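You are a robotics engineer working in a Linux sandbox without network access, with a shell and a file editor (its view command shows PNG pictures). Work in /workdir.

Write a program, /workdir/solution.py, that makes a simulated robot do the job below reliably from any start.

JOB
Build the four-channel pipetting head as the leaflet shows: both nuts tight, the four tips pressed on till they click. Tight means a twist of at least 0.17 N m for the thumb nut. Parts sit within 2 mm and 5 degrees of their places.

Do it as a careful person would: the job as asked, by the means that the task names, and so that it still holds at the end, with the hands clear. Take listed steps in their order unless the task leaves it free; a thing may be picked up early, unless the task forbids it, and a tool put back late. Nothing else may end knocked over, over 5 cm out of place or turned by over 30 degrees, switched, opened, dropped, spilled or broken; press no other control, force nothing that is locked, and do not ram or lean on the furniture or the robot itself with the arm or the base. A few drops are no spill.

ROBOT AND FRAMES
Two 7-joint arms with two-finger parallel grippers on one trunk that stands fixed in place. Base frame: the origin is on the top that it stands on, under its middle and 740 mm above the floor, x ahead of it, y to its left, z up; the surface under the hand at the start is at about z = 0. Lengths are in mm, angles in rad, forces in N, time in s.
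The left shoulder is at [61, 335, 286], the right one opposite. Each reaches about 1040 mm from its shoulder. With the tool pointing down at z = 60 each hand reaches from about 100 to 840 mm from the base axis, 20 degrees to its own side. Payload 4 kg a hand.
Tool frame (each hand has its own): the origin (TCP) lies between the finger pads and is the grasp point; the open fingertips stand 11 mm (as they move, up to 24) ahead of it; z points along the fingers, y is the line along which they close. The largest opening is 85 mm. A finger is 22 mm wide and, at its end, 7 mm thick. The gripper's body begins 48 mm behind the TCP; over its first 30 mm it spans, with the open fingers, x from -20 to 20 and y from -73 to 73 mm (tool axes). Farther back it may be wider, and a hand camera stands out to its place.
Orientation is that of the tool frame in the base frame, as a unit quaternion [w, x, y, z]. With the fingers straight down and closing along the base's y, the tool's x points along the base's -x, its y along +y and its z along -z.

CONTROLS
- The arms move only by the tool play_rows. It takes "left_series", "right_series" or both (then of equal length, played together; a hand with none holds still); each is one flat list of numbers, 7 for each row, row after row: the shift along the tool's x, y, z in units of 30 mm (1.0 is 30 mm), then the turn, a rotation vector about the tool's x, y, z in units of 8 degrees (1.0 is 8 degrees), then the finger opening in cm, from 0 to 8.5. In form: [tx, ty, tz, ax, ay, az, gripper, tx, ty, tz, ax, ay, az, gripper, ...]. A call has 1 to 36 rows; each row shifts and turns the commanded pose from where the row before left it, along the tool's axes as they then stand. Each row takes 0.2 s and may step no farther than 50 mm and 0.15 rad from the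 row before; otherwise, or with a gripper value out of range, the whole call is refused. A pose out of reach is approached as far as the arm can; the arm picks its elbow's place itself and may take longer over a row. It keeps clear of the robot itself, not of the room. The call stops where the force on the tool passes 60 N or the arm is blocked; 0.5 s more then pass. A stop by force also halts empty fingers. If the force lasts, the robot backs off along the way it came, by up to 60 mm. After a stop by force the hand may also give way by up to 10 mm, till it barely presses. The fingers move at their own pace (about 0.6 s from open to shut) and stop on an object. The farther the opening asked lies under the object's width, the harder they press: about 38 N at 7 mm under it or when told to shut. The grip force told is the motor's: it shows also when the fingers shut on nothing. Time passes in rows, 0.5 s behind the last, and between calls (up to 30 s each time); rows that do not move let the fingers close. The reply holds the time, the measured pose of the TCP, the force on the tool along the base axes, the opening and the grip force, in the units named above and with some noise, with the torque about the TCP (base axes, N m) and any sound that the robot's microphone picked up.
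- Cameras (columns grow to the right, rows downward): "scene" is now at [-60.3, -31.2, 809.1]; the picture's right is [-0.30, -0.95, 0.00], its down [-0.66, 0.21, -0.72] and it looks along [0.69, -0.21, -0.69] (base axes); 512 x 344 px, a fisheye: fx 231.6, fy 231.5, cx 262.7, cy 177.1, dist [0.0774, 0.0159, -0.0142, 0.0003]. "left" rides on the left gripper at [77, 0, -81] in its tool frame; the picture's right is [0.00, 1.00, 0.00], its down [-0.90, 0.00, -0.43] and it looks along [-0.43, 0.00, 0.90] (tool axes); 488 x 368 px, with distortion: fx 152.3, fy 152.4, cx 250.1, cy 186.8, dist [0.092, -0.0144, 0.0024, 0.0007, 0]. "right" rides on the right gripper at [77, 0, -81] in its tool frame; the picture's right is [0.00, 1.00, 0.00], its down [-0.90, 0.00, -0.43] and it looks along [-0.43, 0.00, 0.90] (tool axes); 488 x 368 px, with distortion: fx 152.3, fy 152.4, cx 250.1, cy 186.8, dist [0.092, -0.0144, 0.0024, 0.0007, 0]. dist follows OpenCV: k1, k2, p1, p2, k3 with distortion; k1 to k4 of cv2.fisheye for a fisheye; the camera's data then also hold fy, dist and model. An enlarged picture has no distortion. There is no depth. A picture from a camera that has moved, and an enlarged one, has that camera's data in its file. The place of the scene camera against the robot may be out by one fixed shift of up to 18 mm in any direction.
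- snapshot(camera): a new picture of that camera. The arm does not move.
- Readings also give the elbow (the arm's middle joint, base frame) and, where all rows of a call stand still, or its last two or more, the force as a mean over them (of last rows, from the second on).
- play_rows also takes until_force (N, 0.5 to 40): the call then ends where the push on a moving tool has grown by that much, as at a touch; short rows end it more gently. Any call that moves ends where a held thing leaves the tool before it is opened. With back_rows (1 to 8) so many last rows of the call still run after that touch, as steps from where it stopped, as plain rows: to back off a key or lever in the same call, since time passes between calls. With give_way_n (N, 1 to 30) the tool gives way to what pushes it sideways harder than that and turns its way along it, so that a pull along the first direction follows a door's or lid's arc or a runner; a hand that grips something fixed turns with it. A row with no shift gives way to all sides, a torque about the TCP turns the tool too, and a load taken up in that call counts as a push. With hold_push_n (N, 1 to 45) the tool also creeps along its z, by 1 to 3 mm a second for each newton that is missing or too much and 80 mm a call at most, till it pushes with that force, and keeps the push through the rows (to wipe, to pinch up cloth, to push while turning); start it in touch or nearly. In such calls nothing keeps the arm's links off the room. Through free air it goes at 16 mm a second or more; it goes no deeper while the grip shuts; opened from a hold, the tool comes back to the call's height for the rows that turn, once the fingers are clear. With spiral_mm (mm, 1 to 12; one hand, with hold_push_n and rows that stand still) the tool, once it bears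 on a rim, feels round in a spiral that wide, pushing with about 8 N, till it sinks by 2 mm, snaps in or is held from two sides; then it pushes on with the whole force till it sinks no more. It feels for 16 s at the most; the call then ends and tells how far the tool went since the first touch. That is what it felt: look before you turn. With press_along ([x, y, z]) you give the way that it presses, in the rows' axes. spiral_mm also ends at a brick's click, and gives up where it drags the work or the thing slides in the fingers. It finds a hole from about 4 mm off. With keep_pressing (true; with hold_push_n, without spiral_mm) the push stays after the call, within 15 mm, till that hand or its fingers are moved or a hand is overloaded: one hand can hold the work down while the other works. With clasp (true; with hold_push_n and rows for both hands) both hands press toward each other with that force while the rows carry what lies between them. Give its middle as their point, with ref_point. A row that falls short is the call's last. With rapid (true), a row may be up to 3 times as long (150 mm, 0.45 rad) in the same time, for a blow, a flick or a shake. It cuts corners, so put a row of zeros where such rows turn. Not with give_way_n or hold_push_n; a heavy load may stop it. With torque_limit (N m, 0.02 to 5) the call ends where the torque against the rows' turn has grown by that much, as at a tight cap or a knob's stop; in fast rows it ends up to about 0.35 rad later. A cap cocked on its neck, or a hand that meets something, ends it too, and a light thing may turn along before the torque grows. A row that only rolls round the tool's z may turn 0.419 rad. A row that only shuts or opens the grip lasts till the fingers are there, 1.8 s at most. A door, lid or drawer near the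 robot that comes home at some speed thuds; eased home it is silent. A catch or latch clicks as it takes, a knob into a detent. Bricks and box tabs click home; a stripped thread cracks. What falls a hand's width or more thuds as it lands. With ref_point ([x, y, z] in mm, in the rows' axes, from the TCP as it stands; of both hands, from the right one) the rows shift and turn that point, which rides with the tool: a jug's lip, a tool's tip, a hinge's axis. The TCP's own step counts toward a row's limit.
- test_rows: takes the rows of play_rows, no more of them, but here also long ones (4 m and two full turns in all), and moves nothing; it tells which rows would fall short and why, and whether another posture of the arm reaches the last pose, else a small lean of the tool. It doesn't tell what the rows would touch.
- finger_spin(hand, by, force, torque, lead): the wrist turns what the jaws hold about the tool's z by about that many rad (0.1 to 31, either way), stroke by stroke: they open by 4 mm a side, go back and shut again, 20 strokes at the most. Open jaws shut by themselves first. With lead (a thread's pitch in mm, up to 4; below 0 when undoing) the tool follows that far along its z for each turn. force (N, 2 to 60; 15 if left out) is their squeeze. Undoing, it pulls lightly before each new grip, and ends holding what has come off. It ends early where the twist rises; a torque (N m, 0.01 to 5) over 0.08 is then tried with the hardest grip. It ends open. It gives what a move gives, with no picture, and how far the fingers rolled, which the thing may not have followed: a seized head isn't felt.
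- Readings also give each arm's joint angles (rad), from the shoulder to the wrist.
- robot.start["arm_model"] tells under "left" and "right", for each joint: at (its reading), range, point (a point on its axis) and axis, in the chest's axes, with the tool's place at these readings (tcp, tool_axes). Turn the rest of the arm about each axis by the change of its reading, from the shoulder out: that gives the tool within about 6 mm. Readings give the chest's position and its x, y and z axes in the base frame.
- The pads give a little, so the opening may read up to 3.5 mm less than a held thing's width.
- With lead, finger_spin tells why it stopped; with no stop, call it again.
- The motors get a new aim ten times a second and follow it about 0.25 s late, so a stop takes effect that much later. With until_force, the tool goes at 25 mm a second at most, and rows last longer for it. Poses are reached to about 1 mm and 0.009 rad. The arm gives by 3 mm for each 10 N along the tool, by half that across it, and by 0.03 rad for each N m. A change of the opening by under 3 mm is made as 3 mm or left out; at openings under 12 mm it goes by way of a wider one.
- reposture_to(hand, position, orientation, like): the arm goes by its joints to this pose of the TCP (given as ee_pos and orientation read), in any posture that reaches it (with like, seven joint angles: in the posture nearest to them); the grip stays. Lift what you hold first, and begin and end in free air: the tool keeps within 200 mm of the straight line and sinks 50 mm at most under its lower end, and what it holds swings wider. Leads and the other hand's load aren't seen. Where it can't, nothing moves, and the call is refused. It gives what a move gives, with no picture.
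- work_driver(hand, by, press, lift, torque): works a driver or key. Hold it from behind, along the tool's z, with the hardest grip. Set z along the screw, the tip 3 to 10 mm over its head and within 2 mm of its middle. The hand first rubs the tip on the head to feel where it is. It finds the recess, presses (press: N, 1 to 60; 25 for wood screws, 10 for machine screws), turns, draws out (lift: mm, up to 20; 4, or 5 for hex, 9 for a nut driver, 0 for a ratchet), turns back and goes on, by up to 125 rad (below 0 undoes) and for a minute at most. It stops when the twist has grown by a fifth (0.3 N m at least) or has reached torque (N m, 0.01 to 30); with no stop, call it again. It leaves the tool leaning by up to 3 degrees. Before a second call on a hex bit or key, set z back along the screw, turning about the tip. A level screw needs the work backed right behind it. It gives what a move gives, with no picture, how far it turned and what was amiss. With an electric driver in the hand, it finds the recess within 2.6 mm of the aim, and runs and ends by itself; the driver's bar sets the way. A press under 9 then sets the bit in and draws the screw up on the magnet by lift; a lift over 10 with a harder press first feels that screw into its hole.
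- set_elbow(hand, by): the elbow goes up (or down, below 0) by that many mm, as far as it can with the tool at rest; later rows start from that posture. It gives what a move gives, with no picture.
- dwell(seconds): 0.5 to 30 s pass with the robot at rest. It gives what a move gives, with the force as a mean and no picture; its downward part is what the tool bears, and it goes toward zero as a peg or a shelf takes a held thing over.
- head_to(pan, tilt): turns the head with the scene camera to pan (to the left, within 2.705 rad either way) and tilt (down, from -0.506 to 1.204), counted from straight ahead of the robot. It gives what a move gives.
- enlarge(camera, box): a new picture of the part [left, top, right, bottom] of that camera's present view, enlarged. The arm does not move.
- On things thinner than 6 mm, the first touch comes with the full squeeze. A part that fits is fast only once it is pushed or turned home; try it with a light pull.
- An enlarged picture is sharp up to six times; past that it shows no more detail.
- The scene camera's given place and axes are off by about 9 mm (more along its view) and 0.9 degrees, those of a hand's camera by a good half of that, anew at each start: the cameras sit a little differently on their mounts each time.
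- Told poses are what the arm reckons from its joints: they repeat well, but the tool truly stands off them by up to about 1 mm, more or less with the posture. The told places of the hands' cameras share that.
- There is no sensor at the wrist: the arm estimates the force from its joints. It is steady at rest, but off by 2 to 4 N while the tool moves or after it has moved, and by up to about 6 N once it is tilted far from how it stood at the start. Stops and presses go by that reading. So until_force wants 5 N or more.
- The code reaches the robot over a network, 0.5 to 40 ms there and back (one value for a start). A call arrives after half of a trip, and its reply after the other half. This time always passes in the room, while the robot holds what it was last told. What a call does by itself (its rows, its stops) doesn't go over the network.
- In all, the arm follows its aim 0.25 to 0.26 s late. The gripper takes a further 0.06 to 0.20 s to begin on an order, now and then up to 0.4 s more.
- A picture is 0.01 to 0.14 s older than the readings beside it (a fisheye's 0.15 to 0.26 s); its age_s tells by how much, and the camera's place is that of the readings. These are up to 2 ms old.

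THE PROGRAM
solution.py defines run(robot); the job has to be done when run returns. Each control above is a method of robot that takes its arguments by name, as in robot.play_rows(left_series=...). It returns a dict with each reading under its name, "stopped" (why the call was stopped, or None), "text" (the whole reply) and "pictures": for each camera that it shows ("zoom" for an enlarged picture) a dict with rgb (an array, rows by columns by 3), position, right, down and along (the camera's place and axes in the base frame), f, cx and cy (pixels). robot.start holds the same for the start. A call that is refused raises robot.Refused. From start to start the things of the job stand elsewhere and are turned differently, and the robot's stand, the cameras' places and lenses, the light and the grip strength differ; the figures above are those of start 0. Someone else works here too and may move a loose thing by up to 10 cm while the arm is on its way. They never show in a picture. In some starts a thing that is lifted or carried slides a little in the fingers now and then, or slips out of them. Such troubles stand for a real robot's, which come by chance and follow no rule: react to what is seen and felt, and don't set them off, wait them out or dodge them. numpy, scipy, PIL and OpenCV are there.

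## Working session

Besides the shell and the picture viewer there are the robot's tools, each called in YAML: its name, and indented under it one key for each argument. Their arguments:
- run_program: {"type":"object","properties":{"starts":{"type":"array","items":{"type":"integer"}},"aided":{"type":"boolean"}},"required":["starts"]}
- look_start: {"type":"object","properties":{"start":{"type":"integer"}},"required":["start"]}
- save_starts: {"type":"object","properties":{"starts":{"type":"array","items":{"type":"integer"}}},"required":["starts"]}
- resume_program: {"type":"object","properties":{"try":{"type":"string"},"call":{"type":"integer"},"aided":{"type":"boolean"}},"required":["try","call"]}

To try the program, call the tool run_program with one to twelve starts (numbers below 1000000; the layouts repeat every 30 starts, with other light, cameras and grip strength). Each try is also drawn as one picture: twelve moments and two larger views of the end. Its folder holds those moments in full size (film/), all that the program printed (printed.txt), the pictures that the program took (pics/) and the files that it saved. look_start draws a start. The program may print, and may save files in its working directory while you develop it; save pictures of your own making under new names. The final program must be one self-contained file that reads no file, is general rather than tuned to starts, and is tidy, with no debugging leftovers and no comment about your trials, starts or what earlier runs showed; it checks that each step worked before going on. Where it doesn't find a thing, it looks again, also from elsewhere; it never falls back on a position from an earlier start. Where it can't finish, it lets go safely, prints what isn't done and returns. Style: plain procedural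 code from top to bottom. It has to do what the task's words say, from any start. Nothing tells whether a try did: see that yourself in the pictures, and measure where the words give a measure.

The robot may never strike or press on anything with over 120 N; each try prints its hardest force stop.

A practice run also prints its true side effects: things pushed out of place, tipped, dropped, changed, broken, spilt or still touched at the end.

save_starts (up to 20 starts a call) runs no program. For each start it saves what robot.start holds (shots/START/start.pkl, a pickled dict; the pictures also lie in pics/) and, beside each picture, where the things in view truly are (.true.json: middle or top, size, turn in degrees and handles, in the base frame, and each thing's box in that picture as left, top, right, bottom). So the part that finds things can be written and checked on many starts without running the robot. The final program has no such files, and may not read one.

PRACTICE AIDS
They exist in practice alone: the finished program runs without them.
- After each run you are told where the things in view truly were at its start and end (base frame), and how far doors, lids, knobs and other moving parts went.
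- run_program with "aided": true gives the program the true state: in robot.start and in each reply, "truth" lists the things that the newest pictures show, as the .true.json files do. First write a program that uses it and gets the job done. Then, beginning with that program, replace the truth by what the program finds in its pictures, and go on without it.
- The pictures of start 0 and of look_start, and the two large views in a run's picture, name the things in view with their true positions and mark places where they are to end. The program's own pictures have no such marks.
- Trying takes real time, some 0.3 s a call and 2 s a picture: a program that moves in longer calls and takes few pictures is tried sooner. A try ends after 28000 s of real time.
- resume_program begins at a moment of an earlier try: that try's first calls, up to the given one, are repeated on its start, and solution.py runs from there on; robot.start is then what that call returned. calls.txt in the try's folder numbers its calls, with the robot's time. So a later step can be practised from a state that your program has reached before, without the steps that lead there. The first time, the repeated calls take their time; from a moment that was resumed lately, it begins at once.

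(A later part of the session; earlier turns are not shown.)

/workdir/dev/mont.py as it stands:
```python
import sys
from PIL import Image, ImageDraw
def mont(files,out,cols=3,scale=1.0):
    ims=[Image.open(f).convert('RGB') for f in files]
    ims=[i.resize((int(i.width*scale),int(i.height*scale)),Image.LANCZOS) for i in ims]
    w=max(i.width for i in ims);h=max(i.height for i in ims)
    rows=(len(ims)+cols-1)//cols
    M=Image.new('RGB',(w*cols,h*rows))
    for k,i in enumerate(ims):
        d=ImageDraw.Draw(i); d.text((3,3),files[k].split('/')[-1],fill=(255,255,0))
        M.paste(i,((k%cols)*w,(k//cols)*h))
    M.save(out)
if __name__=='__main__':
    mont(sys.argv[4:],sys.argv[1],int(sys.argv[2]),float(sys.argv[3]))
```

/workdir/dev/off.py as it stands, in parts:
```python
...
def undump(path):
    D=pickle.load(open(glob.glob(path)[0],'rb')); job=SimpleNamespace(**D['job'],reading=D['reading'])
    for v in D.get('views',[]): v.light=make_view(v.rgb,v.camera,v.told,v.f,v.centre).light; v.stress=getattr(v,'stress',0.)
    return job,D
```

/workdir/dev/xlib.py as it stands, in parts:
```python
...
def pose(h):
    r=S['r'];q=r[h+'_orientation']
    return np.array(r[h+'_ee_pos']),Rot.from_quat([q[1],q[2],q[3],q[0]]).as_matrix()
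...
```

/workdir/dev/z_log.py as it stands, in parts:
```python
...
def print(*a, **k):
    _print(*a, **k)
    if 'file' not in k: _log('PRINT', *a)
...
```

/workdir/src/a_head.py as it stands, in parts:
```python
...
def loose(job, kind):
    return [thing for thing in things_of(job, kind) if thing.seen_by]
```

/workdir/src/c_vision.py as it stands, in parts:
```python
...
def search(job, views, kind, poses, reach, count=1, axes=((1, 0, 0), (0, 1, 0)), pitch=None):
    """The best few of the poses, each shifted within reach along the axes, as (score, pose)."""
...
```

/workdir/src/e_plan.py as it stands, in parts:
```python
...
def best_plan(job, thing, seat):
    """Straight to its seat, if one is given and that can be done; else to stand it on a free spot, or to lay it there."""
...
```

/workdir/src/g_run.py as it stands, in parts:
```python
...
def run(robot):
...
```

View /tmp/m1.jpg

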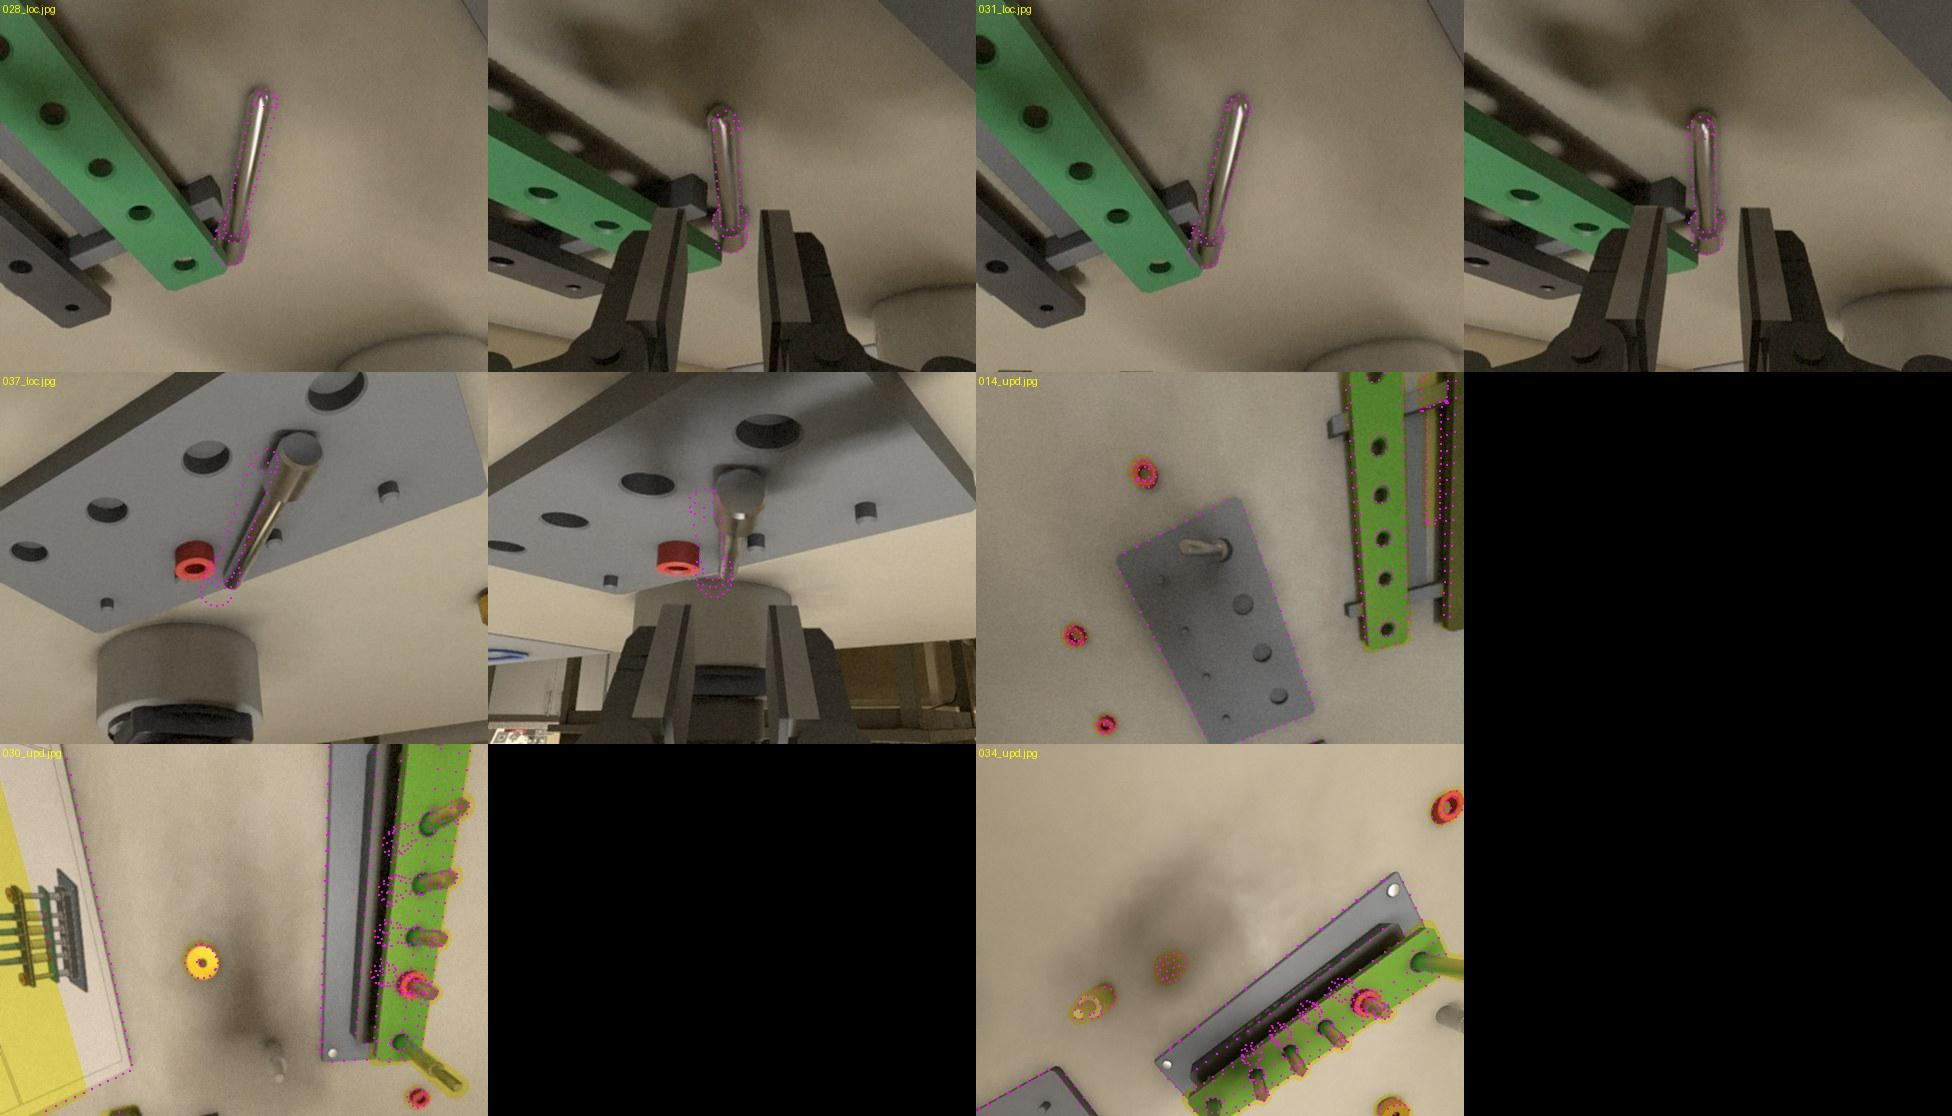

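```bash
cd /workdir && cat dev/e10.py; python3 - <<'EOF'
import glob,re,collections
import numpy as np
S=collections.defaultdict(list)
for f in glob.glob('runs/02[278]_*/log.txt'):
    for l in open(f):
        m=re.search(r'locate (\w+) \w+ ([\d.]+) \[(.*?)\] tilt ([\d.]+) moved \[(.*?)\] (?:TRUE d=\[(.*?)\])?',l)
        if m:
            d=np.linalg.norm([float(x) for x in m[6].split()]) if m[6] else -1
            S[m[1]].append(float(m[2]))
            if float(m[2])<0.42 or d>3: print(f[5:16],l[:170].strip())
for k,v in S.items(): print(k,len(v),np.percentile(v,[0,5,25,50,100]))
EOF
cat > /tmp/prof.py <<'EOF'
exec(open('dev/off.py').read())
job,D=undump('runs/028_start41/dbg/016_upd.pkl'); job.held=None
p=loose(job,'piston')[0]; print(p.pose[:3,3])
import cProfile,pstats
cProfile.run('r=best_plan(job,p,None)','/tmp/pr'); pstats.Stats('/tmp/pr').sort_stats('cumtime').print_stats(14)
EOF
python3 /tmp/prof.py | cut -c1-150
```

```text
# re-run locate on all loc dumps, compare with truth
exec(open('dev/off.py').read())
NM={'piston':'piston','ring':'seal ring','cylinder':'cylinder','guide':'guide plate','clamp':'clamp plate','tip':'pipette tip','nut':'thumb nut'}
for p in sorted(glob.glob(sys.argv[1])):
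    job,D=undump(p); th=D['thing']
    if th.kind not in sys.argv[2].split(','): continue
    s,pose=locate(job,D['views'],th); m=middle_of(th.kind,pose)
    c=[m-t['centre'] for t in D['truth'] if t['name']==NM[th.kind]]; c=[e for e in c if size_of(e)<15]
    print(p[5:16],p[-11:-8],th.kind,'%.2f'%s,pose[:3,3],'tilt %.2f'%tilt_of(pose),c[0] if c else '')
027_start43 417.6 c285 locate ring left 0.08 [105.23  39.8    3.6 ] tilt 0.49 moved [12.63 -4.85 -0.03] TRUE d=[-225.55   42.81  -67.44] tilt 0 033_loc.jpg
028_start43 1350.9 c617 locate tip right 0.60 [ 340.3  -336.28   12.  ] tilt 0.00 moved [-0.2  -0.27 -0.  ] TRUE d=[  4.3  -42.28  -0.  ] tilt 0 067_loc.jpg
027_start48 343.7 c231 locate ring left 0.00 [446.34  27.21  -5.55] tilt 1.01 moved [-3.03 17.09 -7.65] TRUE d=[  6.22 -13.61  -8.15] tilt 0 023_loc.jpg
022_start36 572.5 c322 locate cylinder right 0.40 [ 200.48 -526.16    0.  ] tilt 0.00 moved [ 0.57 -0.26  0.  ] TRUE d=[ 0.48 -0.16 -0.35] tilt 0 041_loc.jpg
028_start42 1231.2 c602 locate tip left 0.60 [ 272.76 -329.1    12.  ] tilt 0.00 moved [0.79 0.53 0.  ] TRUE d=[ 30.76 -77.1   -0.  ] tilt 0 065_loc.jpg
028_start42 1299.5 c649 locate tip left 0.63 [ 257.38 -290.     12.  ] tilt 0.00 moved [-0.32 -0.37  0.  ] TRUE d=[ 30.38 -78.     0.  ] tilt 0 071_loc.jpg
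028_start42 1354.9 c694 locate tip left 0.75 [ 271.49 -241.91   18.41] tilt 1.59 moved [ -9.67 -12.81  -0.47] TRUE d=[ -80.5  -169.68 -152.27] tilt 0 076_loc.jpg
027_start37 501.8 c354 locate cylinder left 0.41 [ 330.82 -211.94    0.  ] tilt 0.00 moved [0.25 0.17 0.  ] TRUE d=[-0.18  0.06 -0.35] tilt 0 037_loc.jpg
027_start45 448.7 c297 locate cylinder left 0.32 [242.92 -56.95   0.  ] tilt 0.00 moved [0.65 1.   0.  ] TRUE d=[-0.08  0.05 -0.35] tilt 0 031_loc.jpg
027_start45 488.4 c329 locate cylinder left 0.41 [ 192.17 -203.8     0.  ] tilt 0.00 moved [0.16 0.71 0.  ] TRUE d=[ 0.17  0.2  -0.35] tilt 0 036_loc.jpg
022_start35 1067.4 c433 locate tip right 0.62 [ 387.63 -229.77   12.  ] tilt 0.00 moved [ 0.03 -0.58  0.  ] TRUE d=[ -6.37 -41.77   0.  ] tilt 0 054_loc.jpg
022_start35 1146.4 c477 locate tip right 0.63 [ 380.85 -271.79   12.  ] tilt 0.00 moved [-2.37 -1.41 -0.  ] TRUE d=[ -20.15 -125.79   -0.  ] tilt 0 060_loc.jpg
028_start49 1285.8 c665 locate tip left 0.51 [ 301.84 -304.46   12.  ] tilt 0.00 moved [-0.91 -0.38  0.  ] TRUE d=[-104.16 -210.46   12.  ] tilt 0 069_loc.jpg
028_start49 1328.5 c692 locate tip right 0.59 [ 292.87 -345.78   12.  ] tilt 0.00 moved [ 0.82 -0.73  0.  ] TRUE d=[-113.13 -251.78   12.  ] tilt 0 072_loc.jpg
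022_start33 1102.6 c452 locate tip left 0.55 [ 255.33 -344.24   12.  ] tilt 0.00 moved [-0.27 -1.02  0.  ] TRUE d=[ -75.67 -311.24 -116.  ] tilt 3 058_loc.jpg
022_start33 1139.5 c476 locate tip left 0.44 [ 236.93 -382.34   12.  ] tilt 0.00 moved [-0.4   0.08  0.  ] TRUE d=[ -94.07 -349.34 -116.  ] tilt 3 062_loc.jpg
022_start40 1156.6 c479 locate tip right 0.57 [ 341.72 -406.29   12.  ] tilt 0.00 moved [-0.25 -1.04  0.  ] TRUE d=[ -7.28 -85.29   0.  ] tilt 0 062_loc.jpg
022_start40 1193.4 c499 locate tip right 0.57 [ 348.53 -320.34   17.39] tilt 0.00 moved [1.07 2.53 5.39] TRUE d=[-0.47  0.66  5.39] tilt 0 065_loc.jpg
022_start40 1229.8 c523 locate tip right 0.60 [ 345.37 -362.61   15.78] tilt 0.00 moved [-0.77 -0.72  3.78] TRUE d=[ -6.63 -83.61   3.78] tilt 0 069_loc.jpg
022_start40 1378.4 c631 locate tip right 0.50 [ 478.89 -522.33    0.  ] tilt 0.00 moved [-1.04 -1.97 -0.03] TRUE d=[ 146.89 -416.33 -128.  ] tilt 4 083_loc.jpg
028_start47 438.9 c270 locate piston left 0.33 [203.05 210.95   7.2 ] tilt 1.58 moved [ 1.38  1.02 -0.32] TRUE d=[-0.59  0.47  0.68] tilt 93 028_loc.jpg
028_start47 482.7 c298 locate piston left 0.34 [202.66 210.04   7.09] tilt 1.58 moved [ 1.24  2.86 -0.14] TRUE d=[ 0.61 -0.35  0.86] tilt 93 031_loc.jpg
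028_start47 559.7 c349 locate piston left 0.16 [110.49  15.43  19.  ] tilt 1.55 moved [12.37  9.36  0.82] TRUE d=[-4.57  7.21  1.82] tilt 93 037_loc.jpg
028_start47 654.1 c399 locate piston left 0.16 [96.91 12.5  15.47] tilt 1.57 moved [ 0.41  7.74 -3.46] TRUE d=[-18.25   4.88  -2.46] tilt 93 042_loc.jpg
028_start47 701.2 c427 locate piston left 0.16 [135.44 -31.9   16.4 ] tilt 1.59 moved [-20.46  -7.35  -3.57] TRUE d=[-40.46 -10.5   -2.57] tilt 93 045_loc.jpg
028_start47 747.0 c455 locate piston left 0.16 [94.71  0.75 14.31] tilt 1.57 moved [-0.57 -3.71 -4.62] TRUE d=[-20.44  -6.94  -3.62] tilt 93 048_loc.jpg
028_start47 793.1 c483 locate piston left 0.18 [97.15 12.31 14.89] tilt 1.57 moved [-1.66  7.36 -4.01] TRUE d=[-18.05   4.88  -3.01] tilt 93 051_loc.jpg
028_start47 839.9 c511 locate piston left 0.17 [92.07  0.38 13.78] tilt 1.58 moved [-3.16 -4.11 -5.75] TRUE d=[-23.09  -7.22  -4.75] tilt 93 054_loc.jpg
028_start47 889.5 c539 locate piston left 0.18 [96.95 12.24 15.01] tilt 1.58 moved [-0.42  7.31 -4.27] TRUE d=[-18.2    4.6   -3.27] tilt 93 057_loc.jpg
028_start47 986.3 c589 locate piston left 0.16 [116.92  16.08  23.65] tilt 1.57 moved [23.25 10.15  4.78] TRUE d=[2.07 6.49 5.78] tilt 93 062_loc.jpg
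028_start47 1031.9 c617 locate piston left 0.15 [97.29 12.83 16.51] tilt 1.57 moved [ 1.93  8.63 -2.62] TRUE d=[-17.92   5.5   -1.62] tilt 93 065_loc.jpg
028_start47 1075.8 c645 locate piston left 0.15 [130.8  -30.92  15.54] tilt 1.58 moved [-22.92  -5.27  -3.76] TRUE d=[-42.83  -8.36  -2.76] tilt 93 068_loc.jpg
022_start34 1157.8 c476 locate tip right 0.60 [ 311.07 -296.32   17.79] tilt 0.00 moved [2.14 2.1  5.79] TRUE d=[  3.07 -40.32   5.79] tilt 0 062_loc.jpg
022_start34 1246.2 c528 locate tip right 0.63 [ 314.52 -339.74   12.  ] tilt 0.00 moved [-1.46  0.02  0.  ] TRUE d=[  34.52 -280.74 -116.  ] tilt 2 070_loc.jpg
piston 138 [0.15   0.1685 0.5425 0.62   0.72  ]
guide 39 [0.64  0.668 0.72  0.77  0.87 ]
ring 117 [0.   0.6  0.7  0.75 0.86]
nut 38 [0.59 0.61 0.66 0.68 0.79]
cylinder 90 [0.32   0.4435 0.57   0.63   0.77  ]
clamp 20 [0.62 0.62 0.66 0.7  0.78]
tip 36 [0.44   0.4875 0.5575 0.595  0.75  ]
[ 492.96 -108.69    7.  ]
Sat Dec 26 17:11:06 2026    /tmp/pr

         27937028 function calls (27937020 primitive calls) in 27.312 seconds

   Ordered by: cumulative time
   List reduced from 155 to 14 due to restriction <14>

   ncalls  tottime  percall  cumtime  percall filename:lineno(function)
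        1    0.000    0.000   27.312   27.312 {built-in method builtins.exec}
        1    0.000    0.000   27.312   27.312 <string>:1(<module>)
        1    0.000    0.000   27.312   27.312 /workdir/src/e_plan.py:117(best_plan)
     9812    0.680    0.000   26.876    0.003 /workdir/src/e_plan.py:45(tool_poses)
        4    0.030    0.008   26.323    6.581 /workdir/src/e_plan.py:101(plans_for)
     9812    0.792    0.000   22.181    0.002 /workdir/src/e_plan.py:31(hardship)
    59480    1.341    0.000   13.415    0.000 /workdir/src/b_motion.py:26(strain)
     4357    3.161    0.001    7.735    0.002 /workdir/src/b_motion.py:80(gaps)
   119568    2.460    0.000    4.381    0.000 /workdir/src/b_motion.py:3(arm_shape)
   575484    0.373    0.000    3.129    0.000 /workdir/src/a_head.py:131(size_of)
    59480    0.276    0.000    2.684    0.000 /workdir/src/b_motion.py:12(roll_of)
```

```bash
cd /workdir && for s in 42 43; do echo "== $s"; grep -v -E "reposture|feel|held 1|seat|calib|finger_spin|set_elbow" runs/028_start$s/log.txt | grep -v -E "locate.*tilt 0.00|grasp.*lean -?0.00" | cut -c1-170 | awk '/DROP/{f=1} f' | tail -48; tail -2 runs/028_start$s/log.txt | cut -c1-150; done; dmesg 2>/dev/null | tail -3
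```

```text
== 42
1354.9 c694   plan tip [ 271.49 -241.91   18.41] None 21s
1354.9 c694   plan tip [ 271.49 -241.91   18.41] None 21s
1354.9 c694   plan tip [ 271.49 -241.91   18.41] None 23s
1354.9 c694   plan tip [ 271.49 -241.91   18.41] None 22s
1354.9 c694   plan tip [ 271.49 -241.91   18.41] None 23s
1354.9 c694   plan tip [ 271.49 -241.91   18.41] None 23s
1354.9 c694 PRINT Trying again: the tip cannot be gripped.
1354.9 c694   plan tip [ 271.49 -241.91   18.41] None 22s
1354.9 c694   plan tip [ 271.49 -241.91   18.41] None 23s
1354.9 c694   plan tip [ 271.49 -241.91   18.41] None 22s
1354.9 c694   plan tip [ 271.49 -241.91   18.41] None 22s
1354.9 c694   plan tip [ 271.49 -241.91   18.41] None 21s
1354.9 c694   plan tip [ 271.49 -241.91   18.41] None 20s
1354.9 c694   plan tip [ 271.49 -241.91   18.41] None 20s
1354.9 c694   plan tip [ 271.49 -241.91   18.41] None 21s
1354.9 c694   plan tip [ 271.49 -241.91   18.41] None 21s
1354.9 c694 PRINT Trying again: the tip cannot be gripped.
1354.9 c694   plan tip [ 271.49 -241.91   18.41] None 22s
1354.9 c694   plan tip [ 271.49 -241.91   18.41] None 23s
1354.9 c694   plan tip [ 271.49 -241.91   18.41] None 23s
1354.9 c694   plan tip [ 271.49 -241.91   18.41] None 24s
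1354.9 c694   plan tip [ 271.49 -241.91   18.41] None 23s
1354.9 c694   plan tip [ 271.49 -241.91   18.41] None 23s
1354.9 c694   plan tip [ 271.49 -241.91   18.41] None 24s
1354.9 c694   plan tip [ 271.49 -241.91   18.41] None 26s
1354.9 c694   plan tip [ 271.49 -241.91   18.41] None 26s
1354.9 c694 PRINT Trying again: the tip cannot be gripped.
1354.9 c694   plan tip [ 271.49 -241.91   18.41] None 27s
1354.9 c694   plan tip [ 271.49 -241.91   18.41] None 25s
1354.9 c694   plan tip [ 271.49 -241.91   18.41] None 24s
1354.9 c694   plan tip [ 271.49 -241.91   18.41] None 25s
1354.9 c694   plan tip [ 271.49 -241.91   18.41] None 24s
1354.9 c694   plan tip [ 271.49 -241.91   18.41] None 24s
1354.9 c694   plan tip [ 271.49 -241.91   18.41] None 26s
1354.9 c694   plan tip [ 271.49 -241.91   18.41] None 24s
1354.9 c694   plan tip [ 271.49 -241.91   18.41] None 24s
1354.9 c694 PRINT Trying again: the tip cannot be gripped.
1354.9 c694   plan tip [ 271.49 -241.91   18.41] None 24s
1354.9 c694   plan tip [ 271.49 -241.91   18.41] None 24s
1354.9 c694   plan tip [ 271.49 -241.91   18.41] None 24s
1354.9 c694   plan tip [ 271.49 -241.91   18.41] None 24s
1354.9 c694   plan tip [ 271.49 -241.91   18.41] None 22s
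1354.9 c694   plan tip [ 271.49 -241.91   18.41] None 22s
1354.9 c694   plan tip [ 271.49 -241.91   18.41] None 23s
1354.9 c694   plan tip [ 271.49 -241.91   18.41] None 23s
1354.9 c694   plan tip [ 271.49 -241.91   18.41] None 22s
1354.9 c694 PRINT Trying again: the tip cannot be gripped.
1354.9 c694 PRINT Stopped: a tip could not be fitted. Not done: tip
1354.9 c694 PRINT Trying again: the tip cannot be gripped.
1354.9 c694 PRINT Stopped: a tip could not be fitted. Not done: tip
== 43
1543.6 c760   plan tip [ 317.21 -233.95   18.8 ] None 24s
1543.6 c760   plan tip [ 317.21 -233.95   18.8 ] None 24s
1543.6 c760   plan tip [ 317.21 -233.95   18.8 ] None 24s
1543.6 c760   plan tip [ 317.21 -233.95   18.8 ] None 24s
1543.6 c760   plan tip [ 317.21 -233.95   18.8 ] None 24s
1543.6 c760   plan tip [ 317.21 -233.95   18.8 ] None 24s
1543.6 c760 PRINT Trying again: the tip cannot be gripped.
1543.6 c760   plan tip [ 317.21 -233.95   18.8 ] None 24s
1543.6 c760   plan tip [ 317.21 -233.95   18.8 ] None 28s
1543.6 c760   plan tip [ 317.21 -233.95   18.8 ] None 27s
1543.6 c760   plan tip [ 317.21 -233.95   18.8 ] None 26s
1543.6 c760   plan tip [ 317.21 -233.95   18.8 ] None 25s
1543.6 c760   plan tip [ 317.21 -233.95   18.8 ] None 26s
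1543.6 c760   plan tip [ 317.21 -233.95   18.8 ] None 25s
1543.6 c760   plan tip [ 317.21 -233.95   18.8 ] None 25s
1543.6 c760   plan tip [ 317.21 -233.95   18.8 ] None 26s
1543.6 c760 PRINT Trying again: the tip cannot be gripped.
1543.6 c760   plan tip [ 317.21 -233.95   18.8 ] None 26s
1543.6 c760   plan tip [ 317.21 -233.95   18.8 ] None 26s
1543.6 c760   plan tip [ 317.21 -233.95   18.8 ] None 26s
1543.6 c760   plan tip [ 317.21 -233.95   18.8 ] None 25s
1543.6 c760   plan tip [ 317.21 -233.95   18.8 ] None 25s
1543.6 c760   plan tip [ 317.21 -233.95   18.8 ] None 25s
1543.6 c760   plan tip [ 317.21 -233.95   18.8 ] None 24s
1543.6 c760   plan tip [ 317.21 -233.95   18.8 ] None 23s
1543.6 c760   plan tip [ 317.21 -233.95   18.8 ] None 23s
1543.6 c760 PRINT Trying again: the tip cannot be gripped.
1543.6 c760   plan tip [ 317.21 -233.95   18.8 ] None 23s
1543.6 c760   plan tip [ 317.21 -233.95   18.8 ] None 23s
1543.6 c760   plan tip [ 317.21 -233.95   18.8 ] None 23s
1543.6 c760   plan tip [ 317.21 -233.95   18.8 ] None 22s
1543.6 c760   plan tip [ 317.21 -233.95   18.8 ] None 24s
1543.6 c760   plan tip [ 317.21 -233.95   18.8 ] None 23s
1543.6 c760   plan tip [ 317.21 -233.95   18.8 ] None 24s
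1543.6 c760   plan tip [ 317.21 -233.95   18.8 ] None 23s
1543.6 c760   plan tip [ 317.21 -233.95   18.8 ] None 24s
1543.6 c760 PRINT Trying again: the tip cannot be gripped.
1543.6 c760   plan tip [ 317.21 -233.95   18.8 ] None 23s
1543.6 c760   plan tip [ 317.21 -233.95   18.8 ] None 23s
1543.6 c760   plan tip [ 317.21 -233.95   18.8 ] None 25s
1543.6 c760   plan tip [ 317.21 -233.95   18.8 ] None 26s
1543.6 c760   plan tip [ 317.21 -233.95   18.8 ] None 24s
1543.6 c760   plan tip [ 317.21 -233.95   18.8 ] None 24s
1543.6 c760   plan tip [ 317.21 -233.95   18.8 ] None 23s
1543.6 c760   plan tip [ 317.21 -233.95   18.8 ] None 23s
1543.6 c760   plan tip [ 317.21 -233.95   18.8 ] None 23s
1543.6 c760 PRINT Trying again: the tip cannot be gripped.
1543.6 c760 PRINT Stopped: a tip could not be fitted. Not done: tip
1543.6 c760 PRINT Trying again: the tip cannot be gripped.
1543.6 c760 PRINT Stopped: a tip could not be fitted. Not done: tip
```

```bash
cd /workdir && for s in 42 43; do echo "== $s"; grep -v -E "reposture|feel|held 1|seat|calib|finger_spin|set_elbow| None |cannot be gripped" runs/028_start$s/log.txt | grep -v -E "locate.*tilt 0.00|grasp.*lean -?0.00|simulated|thud" | cut -c1-150 | awk '/DROP/{f=1} f' | tail -44; done; python3 dev/mont.py /tmp/m1.jpg 2 1.0 runs/028_start42/dbg/076_loc.jpg $(ls runs/028_start43/dbg/*.jpg | tail -1)
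```

```text
== 42
 549.0 c374 DROP cylinder [185.26 130.69  28.1 ]
 558.2 c380 update right gone [] missing [] 041_upd.jpg
 558.2 c380     new cylinder [205.41 124.46   8.  ] tilt 1.57 TRUE d=[0.92 1.29 0.  ] tilt 90
 558.2 c380   plan cylinder [ 386.15 -113.45    8.  ] ('right', np.float64(5.8), False) 7s
 558.2 c380   plan cylinder [205.41 124.46   8.  ] ('right', np.float64(3.7), False) 5s
 571.1 c387 locate cylinder right 0.73 [204.63 122.72   8.  ] tilt 1.55 moved [-0.88 -0.57  0.53] TRUE d=[0.05 0.72 0.53] tilt 90 042_loc.jpg
 571.1 c387   plan cylinder [204.63 122.72   8.  ] ('right', np.float64(3.5), False) 5s
 571.1 c388 grasp cylinder right hold [-17.35  -0.    32.15] lean -1.05 tilt 0.50 roll 0.80 strain 0.00
 597.5 c403 set_down cylinder [454.05   6.09   0.03] 0.00
 629.8 c426   plan cylinder [ 386.15 -113.45    8.  ] ('right', np.float64(5.8), False) 8s
 640.2 c433 locate cylinder right 0.71 [ 385.9  -113.25    8.  ] tilt 1.57 moved [-0.25  0.25  0.09] TRUE d=[-0.46 -0.01  0.09] tilt 90 048_loc.jpg
 640.2 c433   plan cylinder [ 385.9  -113.25    8.  ] ('right', np.float64(5.2), False) 7s
 640.2 c434 grasp cylinder right hold [-13.35   0.    32.15] lean -1.05 tilt 0.52 roll -0.28 strain 0.00
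 664.1 c448 set_down cylinder [455.16   5.95   0.02] 0.00
 738.4 c506   held 2 0.59 0.75 d [ 0.04 -0.07  0.4 ] dlean 0.030 open 29.9 TRUE d=[ 0.37 -0.21  0.4 ] tilt 2 057_held.jpg
 740.5 c508   SLID [0.04 0.   0.4 ] 0.030
 974.2 c550 tightened [329.2  -16.52 127.14] 
1212.6 c590 tightened [ 329.88 -172.65  128.43] 
1310.9 c658 DROP tip [ 273.1 -249.7  170.3]
1317.4 c664 update left gone [] missing [] 072_upd.jpg
1317.4 c664     new tip [ 279.03 -227.86   18.2 ] tilt 1.57 TRUE d=[ 32.17 -52.87 -35.8 ] tilt 0
1345.9 c687   plan tip [ 279.03 -227.86   18.2 ] ('left', np.float64(4.9), False) 3s
1354.9 c694 locate tip left 0.75 [ 271.49 -241.91   18.41] tilt 1.59 moved [ -9.67 -12.81  -0.47] TRUE d=[ -80.5  -169.68 -152.27] tilt 0 076_loc.jpg
1354.9 c694 PRINT Stopped: a tip could not be fitted. Not done: tip
== 43
 352.3 c241 DROP ring [ 248.5  -106.34  118.1 ]
 359.7 c247 update left gone [] missing [] 026_upd.jpg
 359.7 c247     new ring [273.55 -91.6    7.6 ] tilt 1.57 TRUE d=[ 0.94  0.21 -0.4 ] tilt 90
 359.7 c247   plan ring [358.3   37.61   8.  ] ('left', np.float64(4.6), False) 72s
 359.7 c247   plan ring [90.6  44.    3.64] ('left', np.float64(2.7), False) 4s
 396.6 c255 grasp ring left hold [ 9.16 -0.   26.15] lean 0.50 tilt 0.50 roll 0.23 strain 0.14
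 409.8 c263 PRINT Trying again: the left hand did not get to [332. -26. 181.] (stopped in row 13 (left hand): the held thing left the tool; the comman
 417.0 c267 update left gone [] missing [] 028_upd.jpg
 417.0 c267     new ring [276.57  24.75   0.  ] tilt 0.00 TRUE d=[ 0.57 -0.25 -0.5 ] tilt 180
 417.0 c267   plan ring [358.3   37.61   8.  ] ('left', np.float64(4.6), False) 60s
 417.0 c267   plan ring [276.57  24.75   0.  ] ('right', np.float64(3.3), True) 4s
 486.9 c293   plan ring [358.3   37.61   8.  ] ('left', np.float64(4.7), False) 60s
 486.9 c293   plan ring [273.55 -91.6    7.6 ] ('left', np.float64(7.1), False) 6s
 533.6 c305   plan ring [357.35  37.83   8.  ] ('left', np.float64(4.7), False) 74s
 533.6 c306 grasp ring left hold [ 0.64  0.   29.22] lean 0.36 tilt 0.36 roll 0.55 strain 0.00
 580.1 c320 set_down ring [182.29 105.69   0.  ] 0.00
 619.1 c345   plan ring [273.55 -91.6    7.6 ] ('left', np.float64(7.1), False) 10s
 643.2 c359 locate ring left 0.69 [272.99 -91.28   7.6 ] tilt 1.57 moved [-0.33  0.17  0.01] TRUE d=[ 0.61  0.38 -0.39] tilt 90 038_loc.jpg
 643.2 c359   plan ring [272.99 -91.28   7.6 ] ('left', np.float64(7.0), False) 9s
 643.2 c360 grasp ring left hold [-2.5  0.  22.2] lean 1.57 tilt 0.20 roll -0.72 strain 0.74
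 668.0 c374 set_down ring [ 206.74 -119.51    0.  ] 0.00
1087.9 c550 tightened [330.81  33.27 128.  ] 
1310.7 c587 tightened [ 330.79 -122.73  128.  ] 
1327.4 c603     play_rows stopped: stopped in row 5 (left hand): the held thing left the tool; the commanded pose is now the measured one
1329.0 c603   MOVEFAIL left at [ 332.7 -252.4  187.7] goal [330.81  -4.69 192.9 ] [ 0.   -0.   -0.28] [ 1.04  0.92 -0.25  0.81  0.2   1.43  0.07] ["le
1329.0 c603 PRINT Trying again: the left hand did not get to [331.  -5. 193.] (stopped in row 5 (left hand): the held thing left the tool; the command
1333.9 c607 update left gone [] missing [] 066_upd.jpg
1333.9 c607     new tip [ 333.93 -253.45   12.  ] tilt 0.00 TRUE d=[-0.07 -0.45  0.  ] tilt 0
1393.3 c648 DROP tip [ 336.5  -294.17   37.3 ]
1402.5 c654 update right gone [] missing [] 071_upd.jpg
1402.5 c654     new tip [ 337.62 -294.74   12.  ] tilt 0.00 TRUE d=[ 1.62 -0.74  0.  ] tilt 0
1460.6 c696 DROP tip [ 332.4  -178.28  170.1 ]
1468.2 c702 update left gone [] missing ['tip'] 076_upd.jpg
1475.3 c720 update scene gone [] missing [] 077_upd.jpg
1475.3 c720     new tip [ 315.74 -231.38   18.2 ] tilt 1.57 TRUE d=[-1.13  1.71  1.2 ] tilt 93
1511.8 c743   plan tip [ 315.74 -231.38   18.2 ] ('right', np.float64(6.8), False) 8s
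1524.4 c750 locate tip right 0.74 [ 318.   -234.17   19.66] tilt 1.62 moved [ 1.86 -1.66 -0.44] TRUE d=[0.73 0.05 0.76] tilt 93 081_loc.jpg
1524.4 c750   plan tip [ 318.   -234.17   19.66] ('left', np.float64(7.1), False) 6s
1543.6 c760 locate tip left 0.71 [ 317.21 -233.95   18.8 ] tilt 1.60 moved [-0.67 -0.16 -0.14] TRUE d=[ 0.06 -0.11  0.62] tilt 93 082_loc.jpg
1543.6 c760 PRINT Stopped: a tip could not be fitted. Not done: tip
```

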